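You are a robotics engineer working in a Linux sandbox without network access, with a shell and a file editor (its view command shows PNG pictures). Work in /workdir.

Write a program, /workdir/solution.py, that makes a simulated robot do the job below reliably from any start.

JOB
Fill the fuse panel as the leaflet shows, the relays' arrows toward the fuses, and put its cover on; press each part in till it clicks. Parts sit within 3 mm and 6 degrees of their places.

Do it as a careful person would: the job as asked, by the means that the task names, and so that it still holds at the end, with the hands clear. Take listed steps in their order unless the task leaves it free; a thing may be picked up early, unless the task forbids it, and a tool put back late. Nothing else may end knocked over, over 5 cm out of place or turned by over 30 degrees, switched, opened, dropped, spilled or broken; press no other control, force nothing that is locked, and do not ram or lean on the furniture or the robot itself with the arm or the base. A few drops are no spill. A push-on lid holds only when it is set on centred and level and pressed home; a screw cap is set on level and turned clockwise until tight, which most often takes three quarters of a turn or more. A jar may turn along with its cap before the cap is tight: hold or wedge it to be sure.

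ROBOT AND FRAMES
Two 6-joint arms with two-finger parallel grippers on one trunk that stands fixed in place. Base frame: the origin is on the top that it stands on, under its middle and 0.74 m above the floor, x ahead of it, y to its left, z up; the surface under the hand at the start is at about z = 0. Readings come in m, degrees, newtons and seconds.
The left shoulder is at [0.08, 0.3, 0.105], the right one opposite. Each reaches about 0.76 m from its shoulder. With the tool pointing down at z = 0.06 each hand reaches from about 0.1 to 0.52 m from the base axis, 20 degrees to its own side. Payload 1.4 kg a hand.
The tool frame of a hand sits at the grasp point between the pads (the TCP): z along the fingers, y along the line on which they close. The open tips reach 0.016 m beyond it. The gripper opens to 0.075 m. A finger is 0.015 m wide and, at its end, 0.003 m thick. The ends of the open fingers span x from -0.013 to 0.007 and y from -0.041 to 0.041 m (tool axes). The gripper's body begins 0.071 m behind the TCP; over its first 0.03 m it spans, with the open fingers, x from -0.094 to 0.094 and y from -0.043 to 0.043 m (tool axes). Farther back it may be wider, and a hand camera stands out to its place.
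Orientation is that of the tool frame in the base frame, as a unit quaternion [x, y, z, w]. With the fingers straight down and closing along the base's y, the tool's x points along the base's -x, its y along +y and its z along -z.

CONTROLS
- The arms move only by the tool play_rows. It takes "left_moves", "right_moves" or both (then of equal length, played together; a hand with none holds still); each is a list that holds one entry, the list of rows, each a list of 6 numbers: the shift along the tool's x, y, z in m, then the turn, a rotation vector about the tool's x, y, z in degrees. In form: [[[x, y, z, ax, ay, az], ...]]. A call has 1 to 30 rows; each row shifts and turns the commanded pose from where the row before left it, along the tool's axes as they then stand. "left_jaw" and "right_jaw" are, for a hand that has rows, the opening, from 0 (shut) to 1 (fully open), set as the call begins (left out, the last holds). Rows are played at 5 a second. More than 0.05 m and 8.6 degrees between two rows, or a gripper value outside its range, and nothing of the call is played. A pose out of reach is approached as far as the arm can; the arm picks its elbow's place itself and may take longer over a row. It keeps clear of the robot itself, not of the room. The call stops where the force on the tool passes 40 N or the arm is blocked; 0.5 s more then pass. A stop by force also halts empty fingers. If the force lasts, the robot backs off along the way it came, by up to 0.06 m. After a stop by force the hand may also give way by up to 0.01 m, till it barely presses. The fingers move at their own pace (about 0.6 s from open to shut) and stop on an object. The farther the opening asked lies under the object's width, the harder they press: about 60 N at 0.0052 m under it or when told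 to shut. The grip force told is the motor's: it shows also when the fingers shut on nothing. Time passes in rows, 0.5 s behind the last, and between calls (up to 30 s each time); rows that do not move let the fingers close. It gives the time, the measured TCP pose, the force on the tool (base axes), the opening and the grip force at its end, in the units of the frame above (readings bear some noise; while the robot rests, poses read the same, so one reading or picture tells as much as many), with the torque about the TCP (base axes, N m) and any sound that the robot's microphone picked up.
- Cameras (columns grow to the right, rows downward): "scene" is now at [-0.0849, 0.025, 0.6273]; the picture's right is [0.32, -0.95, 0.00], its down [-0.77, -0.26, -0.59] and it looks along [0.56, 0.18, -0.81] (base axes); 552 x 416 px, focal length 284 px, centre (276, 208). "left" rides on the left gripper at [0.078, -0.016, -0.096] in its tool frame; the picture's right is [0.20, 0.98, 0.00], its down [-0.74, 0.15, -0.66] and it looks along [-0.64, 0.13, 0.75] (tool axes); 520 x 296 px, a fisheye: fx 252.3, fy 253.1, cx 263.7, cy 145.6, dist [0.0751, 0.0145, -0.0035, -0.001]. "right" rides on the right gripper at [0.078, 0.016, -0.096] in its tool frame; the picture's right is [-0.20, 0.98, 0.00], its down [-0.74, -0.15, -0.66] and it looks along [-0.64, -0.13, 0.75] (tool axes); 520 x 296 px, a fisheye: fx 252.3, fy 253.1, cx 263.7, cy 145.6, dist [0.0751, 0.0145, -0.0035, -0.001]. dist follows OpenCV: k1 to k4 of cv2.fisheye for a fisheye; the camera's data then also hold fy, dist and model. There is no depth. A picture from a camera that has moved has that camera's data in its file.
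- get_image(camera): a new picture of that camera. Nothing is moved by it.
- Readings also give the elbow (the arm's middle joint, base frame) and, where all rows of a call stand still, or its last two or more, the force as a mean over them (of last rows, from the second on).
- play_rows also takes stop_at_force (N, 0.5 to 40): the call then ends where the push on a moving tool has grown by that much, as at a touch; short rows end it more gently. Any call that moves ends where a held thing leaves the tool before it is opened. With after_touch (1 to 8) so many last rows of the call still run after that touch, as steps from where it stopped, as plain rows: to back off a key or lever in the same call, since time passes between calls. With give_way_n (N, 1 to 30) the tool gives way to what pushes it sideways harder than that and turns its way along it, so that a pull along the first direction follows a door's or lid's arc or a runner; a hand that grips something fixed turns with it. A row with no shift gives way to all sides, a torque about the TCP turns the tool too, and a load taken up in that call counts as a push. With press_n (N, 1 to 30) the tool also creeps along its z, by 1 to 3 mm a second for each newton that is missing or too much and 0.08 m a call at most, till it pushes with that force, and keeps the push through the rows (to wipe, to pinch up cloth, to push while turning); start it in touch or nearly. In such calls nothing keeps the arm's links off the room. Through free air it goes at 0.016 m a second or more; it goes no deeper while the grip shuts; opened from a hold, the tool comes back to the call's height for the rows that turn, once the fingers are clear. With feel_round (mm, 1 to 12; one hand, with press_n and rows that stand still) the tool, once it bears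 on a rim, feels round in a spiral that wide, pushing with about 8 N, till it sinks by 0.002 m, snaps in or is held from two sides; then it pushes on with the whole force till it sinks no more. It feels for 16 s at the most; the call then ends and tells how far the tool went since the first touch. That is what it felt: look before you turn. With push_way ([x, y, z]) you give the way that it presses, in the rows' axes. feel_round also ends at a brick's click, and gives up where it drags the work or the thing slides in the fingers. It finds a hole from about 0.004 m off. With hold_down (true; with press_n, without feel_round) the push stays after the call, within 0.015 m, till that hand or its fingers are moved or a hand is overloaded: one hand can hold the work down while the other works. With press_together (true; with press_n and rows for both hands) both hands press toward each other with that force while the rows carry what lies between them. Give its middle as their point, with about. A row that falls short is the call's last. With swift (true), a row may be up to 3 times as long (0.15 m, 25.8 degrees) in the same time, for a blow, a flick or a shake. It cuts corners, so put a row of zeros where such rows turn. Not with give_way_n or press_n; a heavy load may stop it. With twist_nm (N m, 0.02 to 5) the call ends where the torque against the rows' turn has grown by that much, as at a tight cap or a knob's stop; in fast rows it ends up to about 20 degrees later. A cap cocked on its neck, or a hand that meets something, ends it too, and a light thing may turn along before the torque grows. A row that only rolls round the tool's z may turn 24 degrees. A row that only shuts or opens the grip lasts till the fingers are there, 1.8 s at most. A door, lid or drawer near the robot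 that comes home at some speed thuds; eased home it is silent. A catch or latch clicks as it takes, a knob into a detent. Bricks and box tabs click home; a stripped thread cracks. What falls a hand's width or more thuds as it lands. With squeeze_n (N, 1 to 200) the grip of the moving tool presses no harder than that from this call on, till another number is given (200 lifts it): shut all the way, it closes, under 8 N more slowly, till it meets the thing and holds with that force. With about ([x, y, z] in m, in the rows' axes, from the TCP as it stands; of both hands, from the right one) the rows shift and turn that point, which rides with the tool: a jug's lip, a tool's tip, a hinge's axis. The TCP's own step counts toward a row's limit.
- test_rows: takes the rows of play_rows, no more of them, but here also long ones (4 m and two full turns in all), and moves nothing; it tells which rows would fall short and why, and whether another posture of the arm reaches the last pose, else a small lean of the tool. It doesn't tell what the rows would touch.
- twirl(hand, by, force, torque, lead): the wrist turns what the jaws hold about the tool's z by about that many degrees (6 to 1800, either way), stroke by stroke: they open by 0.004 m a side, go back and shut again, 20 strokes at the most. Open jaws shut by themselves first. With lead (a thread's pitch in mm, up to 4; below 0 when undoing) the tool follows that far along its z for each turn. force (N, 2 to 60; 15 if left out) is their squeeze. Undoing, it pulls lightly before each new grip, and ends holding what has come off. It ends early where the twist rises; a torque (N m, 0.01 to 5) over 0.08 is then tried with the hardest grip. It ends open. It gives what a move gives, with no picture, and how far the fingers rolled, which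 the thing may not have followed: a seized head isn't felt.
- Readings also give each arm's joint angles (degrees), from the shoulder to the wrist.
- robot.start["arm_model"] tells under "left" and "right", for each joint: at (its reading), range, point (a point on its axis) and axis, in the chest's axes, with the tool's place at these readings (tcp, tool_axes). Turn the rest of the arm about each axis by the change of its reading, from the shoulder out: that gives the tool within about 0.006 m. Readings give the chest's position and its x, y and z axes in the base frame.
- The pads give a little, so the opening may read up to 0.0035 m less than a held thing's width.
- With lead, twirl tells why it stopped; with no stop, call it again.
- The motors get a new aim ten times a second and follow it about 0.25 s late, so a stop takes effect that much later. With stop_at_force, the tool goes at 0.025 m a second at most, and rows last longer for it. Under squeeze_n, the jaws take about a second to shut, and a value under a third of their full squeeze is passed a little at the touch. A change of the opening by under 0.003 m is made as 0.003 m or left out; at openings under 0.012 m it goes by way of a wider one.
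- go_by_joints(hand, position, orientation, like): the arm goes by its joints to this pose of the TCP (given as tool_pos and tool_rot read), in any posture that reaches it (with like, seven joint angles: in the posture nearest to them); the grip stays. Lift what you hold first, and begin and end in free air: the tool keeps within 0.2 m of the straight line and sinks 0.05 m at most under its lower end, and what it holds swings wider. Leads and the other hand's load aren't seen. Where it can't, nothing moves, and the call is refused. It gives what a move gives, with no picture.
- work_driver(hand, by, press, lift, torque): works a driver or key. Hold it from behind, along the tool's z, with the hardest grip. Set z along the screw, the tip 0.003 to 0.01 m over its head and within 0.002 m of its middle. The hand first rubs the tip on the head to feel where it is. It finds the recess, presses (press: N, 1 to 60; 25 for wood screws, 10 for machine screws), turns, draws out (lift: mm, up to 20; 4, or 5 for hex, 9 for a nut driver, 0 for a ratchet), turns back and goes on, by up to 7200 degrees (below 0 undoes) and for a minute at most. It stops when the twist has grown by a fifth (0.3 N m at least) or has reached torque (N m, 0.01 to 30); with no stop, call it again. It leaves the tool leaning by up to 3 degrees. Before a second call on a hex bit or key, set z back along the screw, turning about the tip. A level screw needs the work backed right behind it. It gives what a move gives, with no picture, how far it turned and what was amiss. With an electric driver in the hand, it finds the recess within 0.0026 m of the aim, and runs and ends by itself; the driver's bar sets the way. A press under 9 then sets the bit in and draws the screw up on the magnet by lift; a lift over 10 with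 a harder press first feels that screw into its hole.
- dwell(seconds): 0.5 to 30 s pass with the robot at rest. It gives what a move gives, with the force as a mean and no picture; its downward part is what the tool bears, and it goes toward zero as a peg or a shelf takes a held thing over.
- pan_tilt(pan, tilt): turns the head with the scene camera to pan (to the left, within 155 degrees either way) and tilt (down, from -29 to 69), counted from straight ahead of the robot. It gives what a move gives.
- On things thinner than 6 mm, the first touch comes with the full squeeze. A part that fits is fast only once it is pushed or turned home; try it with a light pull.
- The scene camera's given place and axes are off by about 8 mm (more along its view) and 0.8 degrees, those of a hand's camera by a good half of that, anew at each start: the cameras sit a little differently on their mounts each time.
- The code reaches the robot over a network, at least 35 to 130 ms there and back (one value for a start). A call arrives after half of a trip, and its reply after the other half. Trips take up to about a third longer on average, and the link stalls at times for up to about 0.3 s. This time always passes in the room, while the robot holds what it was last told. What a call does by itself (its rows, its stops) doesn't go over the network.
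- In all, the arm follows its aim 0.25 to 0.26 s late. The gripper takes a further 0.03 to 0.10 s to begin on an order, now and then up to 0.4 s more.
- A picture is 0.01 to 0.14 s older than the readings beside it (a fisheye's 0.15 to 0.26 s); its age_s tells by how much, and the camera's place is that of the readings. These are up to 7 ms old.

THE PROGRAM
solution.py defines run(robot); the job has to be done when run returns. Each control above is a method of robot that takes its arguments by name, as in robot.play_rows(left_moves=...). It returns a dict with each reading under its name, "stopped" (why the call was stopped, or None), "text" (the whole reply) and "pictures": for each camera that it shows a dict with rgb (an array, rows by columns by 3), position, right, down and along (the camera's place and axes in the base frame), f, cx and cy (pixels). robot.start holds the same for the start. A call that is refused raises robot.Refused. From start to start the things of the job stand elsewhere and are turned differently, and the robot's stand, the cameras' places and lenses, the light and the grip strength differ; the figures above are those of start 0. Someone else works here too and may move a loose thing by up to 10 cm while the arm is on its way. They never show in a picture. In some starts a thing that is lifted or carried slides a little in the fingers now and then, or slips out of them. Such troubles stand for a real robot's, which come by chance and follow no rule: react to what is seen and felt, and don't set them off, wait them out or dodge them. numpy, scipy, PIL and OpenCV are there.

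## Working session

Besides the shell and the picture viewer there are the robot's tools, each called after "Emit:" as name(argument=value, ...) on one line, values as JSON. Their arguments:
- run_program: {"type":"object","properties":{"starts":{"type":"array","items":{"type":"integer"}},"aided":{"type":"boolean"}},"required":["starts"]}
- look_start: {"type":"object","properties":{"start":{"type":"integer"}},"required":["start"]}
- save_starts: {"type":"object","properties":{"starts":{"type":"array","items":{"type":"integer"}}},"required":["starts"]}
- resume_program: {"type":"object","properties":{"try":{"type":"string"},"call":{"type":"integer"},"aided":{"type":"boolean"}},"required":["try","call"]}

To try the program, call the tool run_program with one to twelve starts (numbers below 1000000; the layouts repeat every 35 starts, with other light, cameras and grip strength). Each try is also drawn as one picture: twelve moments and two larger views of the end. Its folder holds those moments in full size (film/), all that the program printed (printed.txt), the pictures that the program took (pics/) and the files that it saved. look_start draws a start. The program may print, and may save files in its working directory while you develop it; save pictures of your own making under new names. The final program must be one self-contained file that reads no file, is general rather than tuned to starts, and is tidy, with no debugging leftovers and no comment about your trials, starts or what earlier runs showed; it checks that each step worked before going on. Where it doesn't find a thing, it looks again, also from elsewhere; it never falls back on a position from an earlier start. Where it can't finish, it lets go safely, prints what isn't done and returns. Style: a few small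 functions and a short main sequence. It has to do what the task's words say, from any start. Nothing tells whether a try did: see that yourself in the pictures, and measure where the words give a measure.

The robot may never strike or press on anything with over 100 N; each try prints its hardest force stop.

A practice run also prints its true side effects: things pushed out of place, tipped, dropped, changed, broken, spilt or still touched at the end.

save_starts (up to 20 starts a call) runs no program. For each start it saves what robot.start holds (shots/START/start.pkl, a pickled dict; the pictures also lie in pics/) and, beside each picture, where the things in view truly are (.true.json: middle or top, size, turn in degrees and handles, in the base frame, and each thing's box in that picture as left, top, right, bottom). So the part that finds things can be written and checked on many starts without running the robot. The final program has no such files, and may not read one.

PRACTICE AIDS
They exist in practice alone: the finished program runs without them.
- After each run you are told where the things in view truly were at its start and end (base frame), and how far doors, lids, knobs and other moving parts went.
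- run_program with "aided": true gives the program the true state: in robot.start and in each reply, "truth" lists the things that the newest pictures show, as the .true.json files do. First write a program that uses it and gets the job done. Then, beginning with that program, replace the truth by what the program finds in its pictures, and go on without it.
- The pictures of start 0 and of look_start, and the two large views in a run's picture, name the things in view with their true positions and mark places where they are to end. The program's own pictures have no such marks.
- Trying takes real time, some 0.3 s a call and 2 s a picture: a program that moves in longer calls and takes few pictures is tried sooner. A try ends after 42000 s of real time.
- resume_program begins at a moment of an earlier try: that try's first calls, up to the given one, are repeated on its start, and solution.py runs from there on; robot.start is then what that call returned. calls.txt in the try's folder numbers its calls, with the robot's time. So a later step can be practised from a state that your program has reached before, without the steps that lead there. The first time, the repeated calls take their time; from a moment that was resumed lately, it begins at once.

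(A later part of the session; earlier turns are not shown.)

```bash
cd /workdir && cat src/40_arm.py src/50_room.py
```

```text
# ---------------------------------------------------------------- the arms

JOINT_AXES = (Z, Y, Y, Y, X, Z)
LINKS = np.array([[0, 0, 0], [20, 0, 105], [0, 0, 264], [245, 0, 60], [0, 0, -74], [0, 0, 0]]) * MM
FLANGE = pose([-44 * MM, 0, -166.3 * MM], np.diag([-1., 1, -1]))
JOINT_RANGE = np.array([[-145, -85, -85, -175, -85, -115], [170, 115, 83, -5, 85, 115]]) * DEG
FRICTION = np.array([0.3, 1.0, 0.8, 0.68, 0.67, 0.6]) * DEG
STIFFNESS = np.array([80, 80, 80, 10, 10, 10])
BACKLASH = np.array([0.16, 0.06, 0, 0.02, 0.08, 0.08]) * DEG
# What is to be learnt of an arm: joint offsets, sag, joint scale errors, and the shifts of its camera and its base.
FLAW_GUESS = np.r_[np.zeros(6), np.array([0, 0.02, 0.18, 0.34, 0.3, 0.15]) * DEG, np.repeat([0, -0.003], 3), np.zeros(9)]
FLAW_SPREAD = np.r_[np.array([0.7, 0.7, 0.7, 2.2, 1.7, 2.5, 0.01, 0.04, 0.05, 0.08, 0.25, 0.15]) * DEG, np.full(6, 0.004),
                    np.array([3.5, 3.5, 7]) * MM, np.full(3, 0.4 * DEG), np.array([12, 8, 6]) * MM]
HOME_SAG = np.array([3, 0, -3.5]) * MM
FULL_OPENING = 75 * MM
TIP = 16 * MM
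COVER_WEIGHT = 3.3


class Arm:
    """One arm. Joint angles named q are true ones; read, aim and sent (the aim plus the burden) are in the motors' own terms."""

    def __init__(self, robot, name):
        self.robot, self.name = robot, name
        self.side = 1 if name == 'left' else -1
        axes = np.array([[0.2 * self.side, 0.98, 0], [-0.74, 0.15 * self.side, -0.66], [-0.64, 0.13 * self.side, 0.75]])
        self.mount = pose([0.078, -0.016 * self.side, -0.096], Rotation.from_matrix(axes.T).as_matrix())
        self.flaws, self.sightings = FLAW_GUESS.copy(), []
        self.load, self.width, self.tables, self.heard = None, 0, [], ''
        self.lens = robot.get_image(camera=name)['pictures'][name]
        self.note(robot.start)
        self.aim = self.sent = self.read
        self.anchored = False
        self.home, self.home_spot = self.read, robot.start[name + '_tool_pos'] + HOME_SAG

    @property
    def base(self):
        return np.array([0.06, 0.3 * self.side, 0]) + self.flaws[24:]

    def chain(self, q):
        """The frames of the six joints and of the tool."""
        frames = [pose(self.base)]
        for j, (link, axis) in enumerate(zip(LINKS, JOINT_AXES)):
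            frames.append(frames[-1] @ pose(link, turn(axis, q[..., j])))
        return frames[1:] + [frames[-1] @ FLANGE]

    def tool_at(self, q):
        return self.chain(q)[-1]

    def solve(self, tool):
        """Joint angles for tool poses, and how far they stay from the joints' ends (below 0: out of reach)."""
        wrist = tool @ inv(FLANGE)
        spot = wrist[..., :3, 3] - self.base
        q1 = heading(spot)
        rest = turn(Z, -q1) @ wrist[..., :3, :3]
        pitch = wrap(np.arctan2(rest[..., 0, 2], rest[..., 2, 2]) + 0.5) - 0.5
        q5 = -np.arcsin(np.clip(rest[..., 1, 2], -1, 1))
        q6 = np.arctan2(rest[..., 1, 0], rest[..., 1, 1])
        out = norm(spot[..., :2]) - LINKS[1, 0] - LINKS[4, 2] * np.sin(pitch)
        up = spot[..., 2] - LINKS[1, 2] - LINKS[4, 2] * np.cos(pitch)
        upper, fore = LINKS[2, 2], norm(LINKS[3])
        cosine = (out ** 2 + up ** 2 - upper ** 2 - fore ** 2) / (2 * upper * fore)
        bend = np.arccos(np.clip(cosine, -1, 1))
        q2 = np.arctan2(out, up) - np.arctan2(fore * np.sin(bend), upper + fore * np.cos(bend))
        q3 = bend - np.arctan2(LINKS[3, 0], LINKS[3, 2])
        q = np.stack([q1, q2, q3, pitch - q2 - q3, q5, q6], -1)
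        room = np.minimum(q - JOINT_RANGE[0], JOINT_RANGE[1] - q).min(-1)
        return q, np.minimum(room, np.minimum(bend - 15 * DEG, (norm(spot[..., :2]) - 0.07) * 5))

    def weight_torques(self, q):
        frames = self.chain(q)
        masses = ((frames[2][..., :3, 3], 1.2, 2), (frames[3][..., :3, 3], 1.0, 3),
                  (place(frames[6], [[0, 0, -0.1]])[..., 0, :], 1.0, 6))
        return np.stack([sum(mass * (np.cross(spot - frames[j][..., :3, 3], -9.8 * Z) * (frames[j][..., :3, :3] @ axis)).sum(-1)
                             for spot, mass, borne_by in masses if j < borne_by)
                         for j, axis in enumerate(JOINT_AXES)], -1)

    def misreading(self, q, way, flaws):
        """By how much the true joint angles exceed the read ones."""
        return (flaws[..., :6] + flaws[..., 6:12] * self.weight_torques(q)
                + flaws[..., 12:18] * (q - JOINT_RANGE.mean(0)) - BACKLASH * way)

    def tool_with(self, flaws, read, way):
        return pose(flaws[..., 24:] - self.flaws[24:]) @ self.tool_at(read + self.misreading(read, way, flaws))

    def as_read(self, q, way):
        return q - self.misreading(q - self.flaws[:6], way, self.flaws)

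    @property
    def way(self):
        """The side on which each joint leans against its friction."""
        return np.tanh((self.aim - self.read) / 0.003)

    @property
    def q(self):
        return self.read + self.misreading(self.read, self.way, self.flaws)

    @property
    def tool(self):
        return self.tool_at(self.q)

    @property
    def eye(self):
        """The camera's pose in the tool frame."""
        return self.mount @ twist(self.flaws[18:24])

    def note(self, reply):
        self.reply, self.heard = reply, self.heard + reply['text']
        axes = Rotation.from_quat(reply[self.name + '_tool_rot']).as_matrix()
        self.read = self.solve(pose(reply[self.name + '_tool_pos'] + self.flaws[24:], axes))[0]
        self.opening = reply[self.name + '_opening']

    def look(self):
        view = View(self.robot.get_image(camera=self.name)['pictures'][self.name], self.tool @ self.eye)
        self.tables += [colour for colour in [table_colour(view)] if colour is not None]
        view.table = np.median(self.tables[-25:] or [150 * TABLE_TONE], 0)
        return view

    def anchor(self):
        """Make the commanded pose known, by a joint move to where the arm already is."""
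        aim, sent = self.read, self.read + self.burden(self.read)
        tool = pose(-self.flaws[24:]) @ self.tool_at(sent)
        with contextlib.suppress(self.robot.Refused):
            self.note(self.robot.go_by_joints(hand=self.name, position=tool[:3, 3].tolist(), like=self.reply[self.name + '_joint angles'],
                                              orientation=Rotation.from_matrix(tool[:3, :3]).as_quat().tolist()))
            self.aim, self.sent, self.anchored = aim, sent, True

    def rows(self, aims):
        tools = self.tool_at(aims)
        return untwist(inv(tools[:-1]) @ tools[1:]) / np.repeat([1, DEG], 3)

    def objection(self, path):
        """What the robot itself says against these postures, such as meeting its body; empty if nothing."""
        aims = np.r_[[self.sent], self.as_read(path[np.unique(np.linspace(0, len(path) - 1, 30).round().astype(int))], 0)]
        try:
            text = self.robot.test_rows(**{self.name + '_moves': [self.rows(aims).tolist()]})['text']
        except self.robot.Refused as refusal:
            return f'refused: {refusal}'
        return text if 'fall short' in text else ''

    def send(self, aims, opening=None):
        """Play the rows that lead the motors' aim through these joint angles."""
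        aims = np.array(aims)
        path = np.r_[[self.sent], aims + self.burden(aims)]
        while True:
            rows = self.rows(path)
            long = np.flatnonzero((norm(rows[:, :3]) > 0.049) | (norm(rows[:, 3:]) > 8.5))
            if not len(long):
                break
            path = np.insert(path, long + 1, (path[long] + path[long + 1]) / 2, axis=0)
        jaw = {} if opening is None else {self.name + '_jaw': float(np.clip(opening / FULL_OPENING, 0, 1))}
        for first in range(0, len(rows), 30):
            self.note(self.robot.play_rows(**{self.name + '_moves': [rows[first:first + 30].tolist()]}, **jaw))
            if self.reply['stopped'] or 'out of reach' in self.reply['text']:
                self.aim, self.sent, self.anchored = self.read, self.read, False
                if self.reply['stopped']:
                    raise Stopped(f'the {self.name} arm was stopped: {self.reply["stopped"]}')
                raise OutOfReach(f'the {self.name} arm fell short')
        self.aim, self.sent = aims[-1], path[-1]

    def yielding(self, q, point, force):
        """How far the soft joints have to be aimed past a posture for a point of the tool to exert a force."""
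        frames = self.chain(q)
        spot = place(frames[-1], [point])[..., 0, :]
        return np.stack([(np.cross(spot - frame[..., :3, 3], force) * (frame[..., :3, :3] @ axis)).sum(-1)
                         for frame, axis in zip(frames, JOINT_AXES)], -1) / STIFFNESS

    def burden(self, q):
        """How far the joints have to be aimed past a posture to bear the load."""
        if self.load and self.load.shape is COVER:
            return self.yielding(q, self.load.middle, COVER_WEIGHT * Z)
        return 0

    def follow(self, path, opening=None, extra=0):
        """Move through true joint angles, aiming past them by what friction holds back."""
        ways, way, last = [], np.sign(self.way), self.q
        for q in path:
            moves = np.abs(q - last) > 0.05 * DEG
            way, last = np.where(moves, np.sign(q - last), way), np.where(moves, q, last)
            ways.append(way)
        self.send(self.as_read(np.array(path), np.array(ways)) + FRICTION * ways + extra, opening)

    def line(self, goal, step=12 * MM, start=None):
        """Joint angles along the straight way to a tool pose."""
        start = self.tool if start is None else start
        change = untwist(inv(start) @ goal)
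        count = int(max(norm(change[:3]) / step, norm(change[3:]) / (step * 3))) + 1
        q, room = self.solve(start @ twist(np.outer(np.arange(1, count + 1) / count, change)))
        if room.min() < -2 * DEG:
            raise OutOfReach(f'the {self.name} arm cannot reach along its way')
        return q

    def move(self, goal, step=12 * MM):
        self.follow(self.line(goal, step))

    def settle(self, goal, tolerance=1 * MM):
        """Move to a tool pose, then nudge the joints that friction has left short of it."""
        self.move(goal)
        for _ in range(4):
            if norm(self.tool[:3, 3] - goal[:3, 3]) < tolerance:
                break
            error = self.solve(goal)[0] - self.q
            aim = np.where(np.sign(error) == np.sign(self.way), self.aim + 0.8 * error, self.read + 0.6 * error + np.sign(error) * FRICTION)
            aim = np.where(np.abs(error) < 0.15 * DEG, self.aim, aim)
            aim = self.read + np.clip(aim - self.read, -2.5 * FRICTION, 2.5 * FRICTION)
            self.send([(aim + self.aim) / 2, aim, aim])

    def back_off(self, shift):
        """Draw back in a straight line, as far as the arm can."""
        if not self.anchored:
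            self.anchor()
        for share in (1, 0.7, 0.4):
            with contextlib.suppress(OutOfReach):
                return self.move(pose(share * shift) @ self.tool, 8 * MM)

    def grip(self, opening):
        self.send([self.aim] * 4, opening)

    def lean(self, tools, point, forces):
        """Pass through tool poses while a point of the tool exerts these forces. Tells whether a click was heard."""
        q = self.solve(tools)[0] + np.zeros((len(forces), 1))
        self.heard = ''
        try:
            self.follow(q, extra=self.yielding(q, point, forces))
        except Stopped:
            # The jolt of a part that snaps home may stop the arm.
            if not self.clicked():
                raise
        return self.clicked()

    def clicked(self):
        sounds = re.findall(r'\b(snap|click|pop)', self.heard)
        return bool(sounds) and sounds[-1] != 'pop'


def glide(start, goal, pace=6 * DEG):
    """Joint angles along the straight way in joint space, slowing toward the end."""
    count = int(np.abs(goal - start).max() / pace) + 1
    shares = np.r_[np.arange(1, count), count - 0.35, count] / count
    return start + np.outer(shares, goal - start)


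def calibrate(arms, panel):
    """Fit the arms' flaws and the panel's place to all sightings of the panel."""
    corners = grid((-60, 40), (-70, 70), [0]) * MM

    def misses(trials):
        panels = pose(trials[:, :3], turn(Z, trials[:, 3]))[:, None]
        errors = [(trials[:, 2:3] - PANEL_TOP) / (0.3 * MM), (trials[:, :2] - panel[:2, 3]) / 0.05]
        for arm, flaws in zip(arms, np.split(trials[:, 4:], 2, axis=1)):
            home = arm.tool_with(flaws, arm.home, 0)[:, :3, 3] - arm.home_spot
            errors += [(flaws - FLAW_GUESS) / FLAW_SPREAD, home / (2.5 * MM)]
            if arm.sightings:
                read, way, seen = (np.array(column) for column in zip(*arm.sightings))
                expected = inv(arm.tool_with(flaws[:, None], read, way) @ arm.mount @ twist(flaws[:, None, 18:24])) @ panels
                errors.append((place(expected, corners) - place(seen, corners)).reshape(len(trials), -1) / (0.8 * MM))
        return np.concatenate(errors, 1)

    guess = np.r_[panel[:3, 3], heading(panel[:3, 0]), arms[0].flaws, arms[1].flaws]
    best = fit(misses, guess, np.full(len(guess), 1e-6), 8)
    arms[0].flaws, arms[1].flaws = np.split(best[4:], 2)
    return pose(best[:3], turn(Z, best[3]))


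# ---------------------------------------------------------------- keeping clear

# Sections of a finger in millimetres: z, then its span along x and its thickness.
FINGER = np.array([[-71, -90, 8, 20], [-55, -60, 10, 26], [-40, -45, 10, 22], [-20, -32, 8, 13],
                   [-10, -25, 7.5, 8.5], [0, -18, 7, 6], [16, -6, 6, 3]])
FINGER_LEVELS = (16, 12, 8, 4, 0, -5, -10, -20, -30, -40, -50, -60, -71)
HAND_BOXES = [Box.spanning((-94, 8), (-43, 43), (-87, -71)), Box.spanning((0, 96), (-30, 30), (-118, -84))]
POLE = [Box.spanning((-75, 20), (-48, 48), (0, 700)), Box.spanning((-85, 25), (-55, 55), (0, 40))]
# The panel's body, its screw ears, its plug and the cable to the plug.
PANEL_BOXES = [Box.spanning((-90, 81), (-110.5, 110.5), (-40, 3)), Box.spanning((-12, 12), (-130, 130), (-40, -34)),
               Box.spanning((115, 141), (71, 112), (-40, -14)), Box.spanning((80, 128), (42, 71), (-40, -14))]
BASE_BOXES = [Box.spanning((-50, 50), (-50, 50), (0, 160)), Box.spanning((-45, 45), (-105, 105), (0, 8))]


def finger_section(z):
    return [np.interp(z, FINGER[:, 0], FINGER[:, i]) for i in (1, 2, 3)]


def hand_points(opening):
    """Points on the fingers, the gripper's body and the camera, in the tool frame."""
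    points = []
    for z in FINGER_LEVELS:
        low, high, thick = finger_section(z)
        xs = np.linspace(low, high, int((high - low) / (6 if z > -12 else 16)) + 2)
        inner = opening / MM / 2
        points.append(grid(xs, (-inner - thick, -inner, inner, inner + thick), [z]) * MM)
    shell = grid((-1, -0.5, 0, 0.5, 1), (-1, 0, 1), (-1, 1))
    return np.concatenate(points + [place(box.frame, shell * box.half) for box in HAND_BOXES])


def hand_boxes(opening):
    boxes = list(HAND_BOXES)
    for near, far in zip(FINGER_LEVELS, FINGER_LEVELS[1:]):
        low, high, thick = finger_section((near + far) / 2)
        boxes += [Box.spanning((low, high), side * (opening / MM / 2 + np.array([0, thick])), (far, near)) for side in (-1, 1)]
    return boxes


# Balls that cover the links: the joint that carries them, their place and their radius.
ARM_BALLS = ([(0, (0, 0, 35), 48), (0, (10, 0, 100), 55)] + [(1, (0, 0, z), 45) for z in (60, 110, 160, 210, 264)]
             + [(2, (x, 0, 60), 38) for x in (20, 70, 120, 170, 210)] + [(3, (0, 0, 0), 45), (4, (0, 0, 0), 45)]
             + [(5, (0, 0, -35), 36), (5, (0, 0, -65), 36)])
BALL_RADII = np.array([radius for _, _, radius in ARM_BALLS]) * MM


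def arm_balls(frames):
    return np.concatenate([place(frames[joint], [np.array(spot) * MM]) for joint, spot, _ in ARM_BALLS], -2)


def gap_to(boxes, points, radii=0):
    """The least distance from each set of points to the boxes, counted up to 5 cm."""
    gaps = np.full(points.shape[:-2], 0.05)
    middle = points.mean(-2)
    extent = (norm(points - middle[..., None, :]) + radii).max(-1)
    for box in boxes:
        near = box.distance(middle) - extent < gaps
        gaps[near] = np.minimum(gaps[near], (box.distance(points[near]) - radii).min(-1))
    return gaps


def ball_gap(points, radii, balls, ball_radii):
    return ((norm(points[..., :, None, :] - balls[..., None, :, :]) - ball_radii).min(-1) - radii).min(-1)


class Room:
    """What is known of the table, and how to move over it without touching anything."""

    def __init__(self, robot):
        self.robot = robot
        self.arms = [Arm(robot, 'left'), Arm(robot, 'right')]
        self.panel = self.table = self.lost = None
        self.furniture = []
        self.loose, self.seated, self.setbacks = [], {}, []
        self.random = np.random.default_rng(0)

    def other(self, arm):
        return self.arms[arm is self.arms[0]]

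    def things(self):
        return self.loose + list(self.seated.values())

    def setbacks_at(self, spot):
        return sum(norm((spot - other)[:2]) < 22 * MM for other in self.setbacks)

    def fixed(self):
        panel = [] if self.panel is None else [box.at(self.panel) for box in PANEL_BOXES]
        return POLE + panel + self.furniture + [box.at(pose(arm.base)) for arm in self.arms for box in BASE_BOXES]

    def boxes(self, skip=None):
        return self.fixed() + [box for thing in self.things() if thing is not skip for box in thing.boxes]

    def gap(self, arm, q, opening=None, skip=None, alone=False, loaded=True):
        """How near the arm comes to anything in each of these postures."""
        frames = arm.chain(q)
        shape = hand_points(arm.opening if opening is None else opening)
        if arm.load and loaded:
            shape = np.r_[shape, place(arm.load.frame, arm.load.shape.hull)]
        hand, balls, boxes = place(frames[-1], shape), arm_balls(frames), self.boxes(skip)
        gaps = [gap_to(boxes, hand), (hand[..., 2] + 4 * MM * (shape[:, 2] > 0)).min(-1), gap_to(boxes, balls[:, 5:], BALL_RADII[5:]),
                (balls[:, 5:, 2] - BALL_RADII[5:]).min(-1), ball_gap(hand[:, ::5], 0.01, balls[:, :7], BALL_RADII[:7])]
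        if not alone:
            other = self.other(arm)
            theirs = arm_balls(other.chain(other.q))
            gaps += [ball_gap(balls, BALL_RADII, theirs, BALL_RADII), ball_gap(hand[:, ::5], 0, theirs, BALL_RADII),
                     gap_to([box.at(other.tool) for box in hand_boxes(other.opening) + (other.load.boxes if other.load else [])], hand)]
        return np.min(gaps, 0)

    def routes(self, arm, goal, wanted):
        """Lists of postures that lead to the goal with room to spare, the shortest first."""
        start = arm.q
        ends = np.array([start, goal])
        end_gaps, end_spots = self.gap(arm, ends), arm.tool_at(ends)[:, :3, 3]

        def free(a, b):
            path = glide(a, b, 2.5 * DEG)
            away = norm(arm.tool_at(path)[:, None, :3, 3] - end_spots)
            return (self.gap(arm, path) >= np.minimum(wanted, (end_gaps - 2 * MM + 0.2 * away).min(-1))).all()

        if free(start, goal):
            yield [start, goal]
        for spread in (8, 20, 45):
            shares = self.random.uniform(-0.1, 1.1, (150, 1)).clip(0, 1)
            vias = start + shares * (goal - start) + (self.random.normal(0, 1, (150, 6)) - [0, 1, 0.5, 0, 0, 0]) * spread * DEG
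            again, room = arm.solve(arm.tool_at(vias))
            vias = vias[(room > 0) & (norm(again - vias) < 1e-3)]
            vias = sorted(vias[self.gap(arm, vias) > wanted], key=lambda q: norm(q - start) + norm(q - goal))[:25]
            firsts = []
            for via in vias:
                if free(start, via):
                    if free(via, goal):
                        yield [start, via, goal]
                        break
                    firsts.append(via)
            lasts = [via for via in vias if free(via, goal)]
            yield from itertools.islice(([start, a, b, goal] for a in firsts[:5] for b in lasts[:5] if free(a, b)), 1)

    def reach(self, arm, goal, opening=None, wanted=25 * MM, onward=np.zeros((0, 6))):
        """Move to a posture if there is a free way to it and from it onward; tell whether there was."""
        for stops in itertools.islice(self.routes(arm, goal, wanted), 3):
            arm.anchor()
            path = np.concatenate([glide(a, b) for a, b in zip(stops, stops[1:])])
            objection = arm.objection(np.r_[path, onward])
            if not objection:
                with contextlib.suppress(OutOfReach):
                    arm.follow(path, opening)
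                return np.abs(arm.q - goal).max() < 3 * DEG
            if 'no clear posture' in objection:
                break
        return False

    def travel(self, arm, goal, opening=None):
        if not any(self.reach(arm, goal, opening, wanted * MM) for wanted in (25, 15, 8)):
            raise Trouble(f'no free way for the {arm.name} arm')

    def park(self, arm):
        aside = np.array([75 * arm.side, -8, -5, -25, 0, 0]) * DEG
        if np.abs(arm.q - aside).max() > 8 * DEG:
            self.travel(arm, aside)

    def viewpoints(self, arm, target, distances, count=3000):
        """Random postures in which the hand's camera has the target in clear view beside the fingertips."""
        toward = unit(self.random.normal(0, 0.55, (count, 3)) * [1, 1, 0] - Z)
        across = unit(np.cross(toward, self.random.normal(0, 1, (count, 3))))
        rays = pose(target - toward * self.random.uniform(*distances, (count, 1)),
                    np.stack([across, np.cross(toward, across), toward], -1))
        tools = rays @ spin(X, self.random.uniform(-20, -12, count) * DEG) @ inv(arm.eye)
        q, room = arm.solve(tools)
        return q[room > 4 * DEG]

    def sharpness(self, arm, q, spots, opening):
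        """For each posture and spot, the pixels per millimetre of table that the hand's camera gives; 0 if it is hidden."""
        lens = View(arm.lens, arm.eye)
        rays = lens.rays(grid(range(0, lens.rgb.shape[0], 4), range(0, lens.rgb.shape[1], 4))[:, ::-1])
        free = np.all([np.isinf(entry(box, arm.eye[:3, 3], rays)) for box in hand_boxes(opening)], 0)
        free = cv2.erode(free.reshape(lens.rgb.shape[0] // 4, -1).astype(np.float32), np.ones((7, 7)), borderValue=0)
        eyes = arm.tool_at(q) @ arm.eye
        rays = spots - eyes[:, None, :3, 3]
        seen = sample(free, lens.project(rays @ eyes[:, :3, :3]) / 4) > 0.5
        for box in self.fixed():
            seen &= entry(box, eyes[:, None, :3, 3], rays) > 1
        return seen * -unit(rays)[..., 2] * lens.focal[0] * MM / norm(rays)

    def look(self, arm):
        """A picture of the hand's camera, with boxes around the parts of the robot that may show in it."""
        view = arm.look()
        view.screens = list(POLE)
        for one in self.arms:
            view.screens += [box.at(one.tool) for box in hand_boxes(one.opening)] + [box.at(pose(one.base)) for box in BASE_BOXES]
            view.screens += [Box(pose(ball), np.full(3, 0.8 * radius)) for ball, radius in zip(arm_balls(one.chain(one.q)), BALL_RADII)]
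        return view

    def observe(self, arm, skip=None):
        """The evidence of a new picture, with all that is known to stand in the way."""
        return Evidence(self.look(arm), self.boxes(skip))


def sweep(room, arm, spots):
    """Views of a hand's camera that together show as many of these spots as it can see."""
    room.park(room.other(arm))
    choices = room.viewpoints(arm, spots[room.random.integers(len(spots), size=6000)], (0.2, 0.32), 6000)[:700]
    choices = choices[room.gap(arm, choices, 0) > 0.035]
    worth, best, views = ramp(room.sharpness(arm, choices, spots, 0), 0.45, 0.95), np.zeros(len(spots)), []
    while len(choices):
        gains = np.maximum(worth - best, 0).sum(1)
        if gains.max() < 0.012 * len(spots):
            break
        pick = np.argmax(gains / (1 + 0.1 * norm(choices - arm.q)))
        if room.reach(arm, choices[pick], 0, 0.03):
            views.append(room.look(arm))
            best = np.maximum(best, worth[pick])
        worth[pick] = 0
    return views


def learn_arm(room, arm, count=9):
    """Look at the panel's labels from varied postures to learn the flaws of an arm."""
    room.park(room.other(arm))
    middle = place(room.panel, [LABELS.mean(0)])[0]
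    choices = room.viewpoints(arm, middle, (0.16, 0.27))[:400]
    gaps, tried = room.gap(arm, choices, 0), []
    eyes = arm.tool_at(choices) @ arm.eye
    quality = -norm(eyes[:, :3, 3] - middle) / 0.1 - 3 * unit(middle - eyes[:, :3, 3])[:, 2]
    while len(arm.sightings) < count and len(tried) < 2 * count:
        unsure = len(arm.sightings) < 3
        novelty = np.min([norm(choices - q) for q in tried], 0) if tried else 0
        goal = choices[np.argmax(np.where(gaps > (0.045 if unsure else 0.03), quality + 2 * novelty, -9))]
        tried.append(goal)
        if room.reach(arm, goal, 0, 0.04 if unsure else 0.025):
            sight(room, arm, unsure)
    if len(arm.sightings) < 5:
        raise Trouble(f'the {arm.name} camera cannot make out the panel')


def sight(room, arm, rough=False):
    """Take a picture of the panel and learn from it. Gives the view, placed by the labels, or None."""
    view = arm.look()
    if not sight_panel(view, room.panel, rough):
        return None
    arm.sightings.append((arm.read, arm.way, inv(view.frame) @ room.panel))
    room.panel, before = calibrate(room.arms, room.panel), room.panel
    view.frame = room.panel @ inv(before) @ view.frame
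    return view
```

```bash
cd /workdir && cat src/30_panel.py src/35_parts.py
```

```text
# ---------------------------------------------------------------- the panel

PANEL_TOP = 40 * MM
# The leaflet's rows in the order of its steps, each from left to right.
RELAY_ROW = ['grey', 'white', 'grey', 'grey', 'white']
FUSE_ROWS = [['red', 'green', 'yellow', 'blue', 'orange', 'green'],
             ['yellow', 'blue', 'red', 'yellow', 'orange', 'green']]
RATING = {'grey': 40, 'white': 20, 'yellow': 20, 'green': 30, 'orange': 40, 'red': 50, 'blue': 60}
LABEL_STEP = 0.25 * MM


@dataclass(eq=False)
class Socket:
    kind: str
    mouth: np.ndarray


# The panel's frame lies on its top amid the middle row, with x toward the relays and y to the left.
SOCKETS = [Socket(kind, np.array([x, pitch * ((len(row) - 1) / 2 - i), 0]) * MM)
           for row, x, pitch in zip([RELAY_ROW] + FUSE_ROWS, (52, 0, -52), (42, 30, 30))
           for i, kind in enumerate(row)]
ROWS = [SOCKETS[:5], SOCKETS[5:11], SOCKETS[11:]]
RIM = Socket('cover', -4.6 * MM * X)
LABELS = np.array([socket.mouth - 23 * MM * X for socket in SOCKETS])


def label_print(rating):
    """The rating as it is printed before a socket, in the layout of View.flatten."""
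    sheet = np.zeros((49, 105), np.float32)
    for sign, (left, right) in zip(f'{rating}A', ((12, 35), (37, 60), (62, 93))):
        glyph = cv2.putText(np.zeros((240, 240), np.uint8), sign, (40, 200), cv2.FONT_HERSHEY_SIMPLEX, 7, 255, 36)
        x, y, width, height = cv2.boundingRect(glyph)
        sheet[8:41, left:right] = cv2.resize(glyph[y:y + height, x:x + width], (right - left, 33), interpolation=cv2.INTER_AREA)
    return cv2.GaussianBlur(sheet, (0, 0), 2.2)[::-1, ::-1].copy()


PRINTS = [label_print(RATING[socket.kind]) for socket in SOCKETS]


def match_labels(view, frame, reach, scales=(1,)):
    """Search the plane around a frame for the pattern of all labels; gives score, frame and scale."""
    half, cells = np.add(reach, 140), 2 * np.array(reach) + 1
    light = view.flatten(view.rgb[..., :2].mean(-1), frame, half * MM, MM)
    light += np.float32(3) * np.sin(np.arange(light.shape[1], dtype=np.float32) * 2)
    votes = {}
    for socket, sheet in zip(SOCKETS, PRINTS):
        if RATING[socket.kind] not in votes:
            sheet = cv2.GaussianBlur(np.pad(sheet, 4), (0, 0), 3)[::4, ::4].copy()
            scores = np.pad(cv2.matchTemplate(light, sheet, cv2.TM_CCOEFF_NORMED), (np.array([sheet.shape] * 2).T - 1) // 2)
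            votes[RATING[socket.kind]] = cv2.blur(cv2.dilate(np.maximum(scores - 0.3, 0), np.ones((5, 5))), (3, 3))
    best = (-1, frame, 1)
    for yaw, scale in itertools.product(np.arange(-12, 13, 1.5) * DEG, scales):
        corners = np.round(scale * LABELS @ turn(Z, -yaw) / MM).astype(int)[:, :2] + 140
        total = sum(votes[RATING[socket.kind]][i:i + cells[0], j:j + cells[1]] for socket, (i, j) in zip(SOCKETS, corners))
        score, shift = peak(total)
        if score > best[0]:
            best = (score, frame @ pose([*shift * MM, 0], turn(Z, yaw)), scale)
    return best


def read_labels(view, panel, reach, least):
    """The labels that are recognised near their expected places, and their pixels."""
    light, found, spots = view.rgb[..., :2].mean(-1), [], []
    for i, (label, sheet) in enumerate(zip(LABELS, PRINTS)):
        frame = panel @ pose(label)
        if view.shows(view.pixels(place(frame, grid((-5, 5), (-11, 11), [0]) * MM))).all():
            patch = view.flatten(light, frame, np.array(sheet.shape) // 2 * LABEL_STEP + reach, LABEL_STEP)
            score, shift = peak(cv2.matchTemplate(patch, sheet, cv2.TM_CCOEFF_NORMED))
            if score > least:
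                found.append(i)
                spots.append(view.pixels(place(frame, [[*shift * LABEL_STEP, 0]]))[0])
    return np.array(found, int), np.array(spots)


def fit_labels(view, panel):
    """Correct the view's pose by the labels; gives how many of them agree with it."""
    for reach, least in ((8 * MM, 0.66), (4 * MM, 0.7), (2 * MM, 0.8)):
        found, spots = read_labels(view, panel, reach, least)
        if len(found) < 4:
            return 0
        points, start = place(panel, LABELS[found]), view.frame

        def misses(steps):
            errors = view.project(place(inv(start @ twist(steps)), points)) - spots
            return np.concatenate([errors.reshape(len(steps), -1) / 0.2, steps / np.repeat([6 * MM, 2 * DEG], 3)], 1)

        view.frame = start @ twist(fit(misses, np.zeros(6), np.full(6, 1e-5), 10))
    good = found[norm(view.pixels(points) - spots) < 0.6]
    return len(good) if len(good) >= max(5, 0.7 * len(found)) and np.ptp(LABELS[good, 0]) > 0 else 0


def sight_panel(view, panel, rough):
    """Place a view by the panel's labels, and tell whether that worked. A rough pose is searched more widely."""
    guesses = [view.frame]
    if rough:
        _, seen, scale = match_labels(view, panel, (60, 60), np.arange(0.82, 1.19, 0.04))
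        local = inv(seen) @ view.frame
        guesses += [panel @ pose(local[:3, 3] / scale + row * 52 * MM * X, local[:3, :3]) for row in (0, -1, 1)]
    best, most = view.frame, 8 if rough else 0
    for view.frame in guesses:
        count = fit_labels(view, panel)
        if count > most:
            best, most = view.frame, count
    view.frame = best
    return best is not guesses[0]


# ---------------------------------------------------------------- the parts and how they look

TABLE_TONE = np.array([1.085, 1, 0.83])
TONES = {'red': (1.17, 0.24, 0.22), 'orange': (1.39, 0.7, 0.24), 'yellow': (1.4, 1.17, 0.22),
         'green': (0.27, 0.91, 0.48), 'blue': (0.26, 0.54, 1.13)}


class Shape:
    """Boxes, the first of them the body, with points on their edges and on the body's faces."""

    def __init__(self, boxes):
        self.boxes = boxes
        self.half = boxes[0].half
        self.length = max(box.corners()[:, 2].max() for box in boxes)
        self.hull = np.concatenate([place(box.frame, grid(*[np.linspace(-h, h, 2 + int(h / 0.016)) for h in box.half])) for box in boxes])
        edges, faces = [], []
        for box, (i, j, k), (u, v) in itertools.product(boxes, ((0, 1, 2), (1, 2, 0), (2, 0, 1)), grid((-1, 1), (-1, 1))):
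            along, first, second = np.eye(3)[[i, j, k]] * [[1], [u], [v]]
            count = min(round(box.half[i] / (1.8 * MM)), 12)
            for share in (np.arange(count) + 0.5) / max(count, 1) * 2 - 1:
                spot = box.frame[:3, 3] + (share * along + first + second) * box.half
                edges.append((spot, along, first, second, [box is boxes[0]] * 3))
            if box is boxes[0]:
                faces += [(box.frame[:3, 3] + (side * along + 0.6 * (first + second)) * box.half, side * along) for side in (-1, 1)]
        self.edges, self.faces = np.swapaxes(np.array(edges, float), 0, 1), np.swapaxes(np.array(faces), 0, 1)


# A part's frame lies in the middle of its head, with z toward the blades. A relay's arrow points along x.
FUSE = Shape([Box.spanning((-4.45, 4.45), (-14.6, 14.6), (0, 21.6))]
             + [Box.spanning((-0.4, 0.4), (y - 4, y + 4), (21.6, 34.3)) for y in (-8.1, 8.1)])
RELAY = Shape([Box.spanning((-13.85, 13.85), (-13.85, 13.85), (0, 26)), Box.spanning((-9.4, -8.6), (-3.2, 3.2), (26, 38))]
              + [Box.spanning((x - 3.2, x + 3.2), (y - 0.4, y + 0.4), (26, 38)) for x, y in ((0, -9), (0, 9), (8, 0))])


ARROW = np.array([[6, 0, 0], [4.5, -1.5, 0], [4.5, 1.5, 0], [8, 0, 0]]) * MM
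COVER = Shape([Box.spanning((-84.7, 84.7), (-109.7, 109.7), (24.5, 54.7)), Box.spanning((-5.5, 5.5), (-29.5, 29.5), (0, 23))])
SHAPES = {**dict.fromkeys(TONES, FUSE), **dict.fromkeys(RELAY_ROW, RELAY), 'cover': COVER,
          'fuse tray': Shape([Box.spanning((-60, 60), (-95.5, 95.5), (0, 18))]),
          'relay tray': Shape([Box.spanning((-21.5, 21.5), (-125, 125), (0, 18))])}
HEAD_UP = spin(Y, np.pi)


@dataclass(eq=False)
class Thing:
    kind: str
    frame: np.ndarray
    likeness: float = 0
    score: float = 0

    @property
    def shape(self):
        return SHAPES[self.kind]

    @property
    def boxes(self):
        return [box.at(self.frame) for box in self.shape.boxes]

    @property
    def middle(self):
        return self.boxes[0].frame[:3, 3]


def entry(box, origins, rays):
    """How far each ray runs before it enters the box, in units of its own length; infinite if it misses."""
    starts, steps = (origins - box.frame[:3, 3]) @ box.frame[:3, :3], rays @ box.frame[:3, :3] + 1e-12
    near = ((-np.sign(steps) * box.half - starts) / steps).max(-1)
    far = ((np.sign(steps) * box.half - starts) / steps).min(-1)
    return np.where((far > near) & (near > 0), near, np.inf)


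def sample(image, pixels):
    flat = pixels.reshape(-1, pixels.shape[-2], 2).astype(np.float32)
    return cv2.remap(image, flat, None, cv2.INTER_LINEAR).reshape(pixels.shape[:-1] + image.shape[2:])


def ramp(values, low, high):
    return np.clip((values - low) / (high - low), 0, 1)


def table_colour(view):
    """The colour of the bare table in a view, or None if too little of it shows."""
    pixels = view.pixels(grid(np.arange(0, 0.55, 0.008), np.arange(-0.6, 0.6, 0.008), [0]))
    colours = np.float32(sample(view.rgb, pixels[None])[0])
    red, green, blue = np.log(colours + 1).T
    colours = colours[(np.abs(red - green - 0.13) < 0.11) & (np.abs(blue - green + 0.26) < 0.13) & (green > 4) & (red < 5.5)]
    return np.median(colours[colours[:, 1] >= np.median(colours[:, 1])], 0) if len(colours) > 60 else None


def depth_map(view, boxes):
    """For each pixel, how far away the nearest of these boxes is."""
    height, width = view.rgb.shape[:2]
    eye, rays = view.frame[:3, 3], view.rays(grid(range(0, height, 2), range(0, width, 2))[:, ::-1] + 0.5)
    depth = np.full(len(rays), 9, np.float32)
    for box in boxes:
        middle = box.frame[:3, 3] - eye
        spare = middle @ middle - box.half @ box.half
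        near = rays @ middle > (np.sqrt(spare) if spare > 0 else -9)
        depth[near] = np.minimum(depth[near], entry(box, eye, rays[near]))
    return depth.reshape(height // 2, -1).repeat(2, 0).repeat(2, 1)


class Evidence:
    """What a view tells about things: its edges, its colours, and what hides them."""

    def __init__(self, view, screens=()):
        self.view, self.eye = view, view.frame[:3, 3]
        tones = np.log(cv2.GaussianBlur(np.float32(view.rgb), (0, 0), 0.7) + 15)
        dx, dy = (cv2.Sobel(tones, cv2.CV_32F, *order, scale=1 / 8) for order in ((1, 0), (0, 1)))
        dx, dy = (np.dstack([d.mean(-1), 2 * (d - d.mean(-1, keepdims=True))]) for d in (dx, dy))
        self.slopes = np.dstack([(dx * dx - dy * dy).sum(-1), 2 * (dx * dy).sum(-1)])
        known = depth_map(view, screens)
        self.depth = np.minimum(known, cv2.erode(depth_map(view, view.screens), np.ones((5, 5))))
        tones = cv2.GaussianBlur(np.float32(view.rgb / view.table * TABLE_TONE), (0, 0), 0.8)
        light = tones.mean(-1)
        chroma = (tones - light[..., None]) / (np.minimum(light, 1)[..., None] + 0.03)
        hues = {name: unit(tone - np.mean(tone)) for name, tone in {**TONES, 'table': TABLE_TONE}.items()}
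        shares = {name: chroma @ np.float32(hue) for name, hue in hues.items()}
        warmth, strongest = shares.pop('table') / np.maximum(light, 1), np.max(list(shares.values()), 0)
        maps = {name: ramp(share - max(hues[name] @ TABLE_TONE, 0), 0.11, 0.26) * (share == strongest) for name, share in shares.items()}
        plain = (1 - ramp(warmth, 0.08, 0.14)) * (1 - sum(maps.values()))
        pale = plain * np.where(cv2.erode(known, np.ones((7, 7))) < 9, ramp(light, 0.55, 0.75), ramp(light, 0.1, 0.25))
        maps.update(bare=1 - plain - sum(maps.values()), plain=plain, pale=pale, light=light / 2)
        self.maps = {name: np.uint8(255 * values.clip(0, 1)) for name, values in maps.items()}
        self.maps.update(dict.fromkeys(RELAY_ROW, self.maps['pale']))

    def read(self, name, pixels):
        return sample(self.maps.get(name, self.maps['plain']), pixels) / np.float32(255)

    def in_sight(self, points):
        pixels = self.view.pixels(points)
        return pixels, sample(self.depth, pixels.round()) > norm(points - self.eye) - 2 * MM

    def support(self, thing, frames):
        """For each frame: how well the edges and colours in sight are met, and how much of the thing shows."""
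        spots, along, first, second, body = thing.shape.edges
        eyes, body = place(inv(frames), [self.eye]), body[:, 0] > 0
        facing = [((eyes - spots) * side).sum(-1) > 0 for side in (first, second)]
        outline = facing[0] ^ facing[1]
        weights = np.where(outline, 1, 0.5 * facing[0] * body)
        weights[:, ~body] *= np.isinf(entry(thing.shape.boxes[0], spots[~body], eyes - spots[~body]))
        pixels, seen = self.in_sight(place(frames, spots))
        run = self.view.pixels(place(frames, spots + along * MM)) - pixels
        weights *= seen * np.minimum(norm(run), 2) / 2
        (u, v), slopes = np.moveaxis(unit(run), -1, 0), sample(self.slopes, pixels)
        strength = np.sqrt(np.maximum(slopes[..., 0] * (v * v - u * u) - slopes[..., 1] * 2 * u * v, 0))
        met = strength / (strength + 0.05) + 0.5 * np.minimum(strength, 0.5)
        outward = np.where(facing[0], 2.5, -2.5)[..., None] * np.stack([-v, u], -1) * (np.cross(first, second) * along).sum(-1)[:, None]
        inside, outside = (self.read(thing.kind, pixels + side * outward) for side in (-1, 1))
        met += 0.4 * np.where(body, outline * (inside - outside), outline * (self.read('plain', pixels) - 0.5))
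        spots, outward = thing.shape.faces
        pixels, seen = self.in_sight(place(frames, spots))
        share = seen * np.maximum((unit(eyes - spots) * outward).sum(-1), 0)
        likeness = (self.read(thing.kind, pixels) * share).sum(-1) / (share.sum(-1) + 0.1)
        total = ((met + 0.3 * (likeness[:, None] - 0.5)) * weights).sum(-1)
        if thing.shape is RELAY:
            pixels, seen = self.in_sight(place(frames, ARROW))
            total += 2 * (seen * self.read('red', pixels)).sum(-1) * (eyes[:, 0, 2] < 0)
        return total, weights.sum(-1)


def agreement(evidence, thing, frames):
    """How well the thing in each of these frames explains the views."""
    met, weight = np.sum([one.support(thing, frames) for one in evidence], 0)
    return met - 0.5 * weight


def likeness(evidence, thing):
    """About 1 where the thing is plainly seen in its frame, and under a half where it is not."""
    met, weight = np.sum([one.support(thing, thing.frame[None]) for one in evidence], 0)
    return met[0] / (weight[0] + 2)


def displaced(thing, frame, steps, axes):
    """The frames that a thing takes by steps (mm and degrees) along and about axes through its middle."""
    middle = pose(thing.shape.boxes[0].frame[:3, 3], frame[:3, :3].T @ axes)
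    return frame @ middle @ twist(steps * STEP_UNITS) @ inv(middle)


def refine(evidence, thing, frame, spread, axes=np.eye(3), rounds=12, count=120, start=None):
    """The best frame near the given one, and its score. The spread is in mm and degrees, along and about the axes.
    With a start, given in units of the spread, only its close surroundings are searched."""
    random, free = np.random.default_rng(0), np.flatnonzero(spread)
    mean, cloud = np.zeros(len(free)), np.eye(len(free))
    if start is not None:
        mean, cloud = start[free], np.diag(np.minimum(1.5 / np.take(spread, free), 1) ** 2)
    for _ in range(rounds):
        draws = mean + random.normal(0, 1, (count, len(free))) @ np.linalg.cholesky(cloud).T
        frames = displaced(thing, frame, draws @ np.diag(spread)[free], axes)
        scores = agreement(evidence, thing, frames) - 0.25 * (draws ** 2).sum(1)
        elite = draws[np.argsort(-scores)[:count // 10]]
        cloud = 0.25 * cloud + 0.75 * (elite - mean).T @ (elite - mean) / len(elite) + 1e-6 * np.eye(len(free))
        mean = elite.mean(0)
    return frames[scores.argmax()], scores.max()


def locate(evidence, thing, spread, axes=np.eye(3)):
    """The best frame within a wide spread around a thing's own, refined from the best of many trials."""
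    draws, fits = np.random.default_rng(0).normal(0, 1.25, (4000, 6)) * np.where(np.array(spread) > 2, 1, 0), []
    frames = displaced(thing, thing.frame, draws * spread, axes)
    scores = np.concatenate([agreement(evidence, thing, some) for some in np.split(frames, 4)]) - 0.25 * (draws ** 2).sum(1)
    for _ in range(4):
        best = scores.argmax()
        fits.append(refine(evidence, thing, thing.frame, spread, axes, start=draws[best]))
        scores -= 9 * (norm(frames[:, :3, 3] - frames[best, :3, 3]) < 2.5 * MM)
    return max(fits, key=lambda found: found[1])[0]
```

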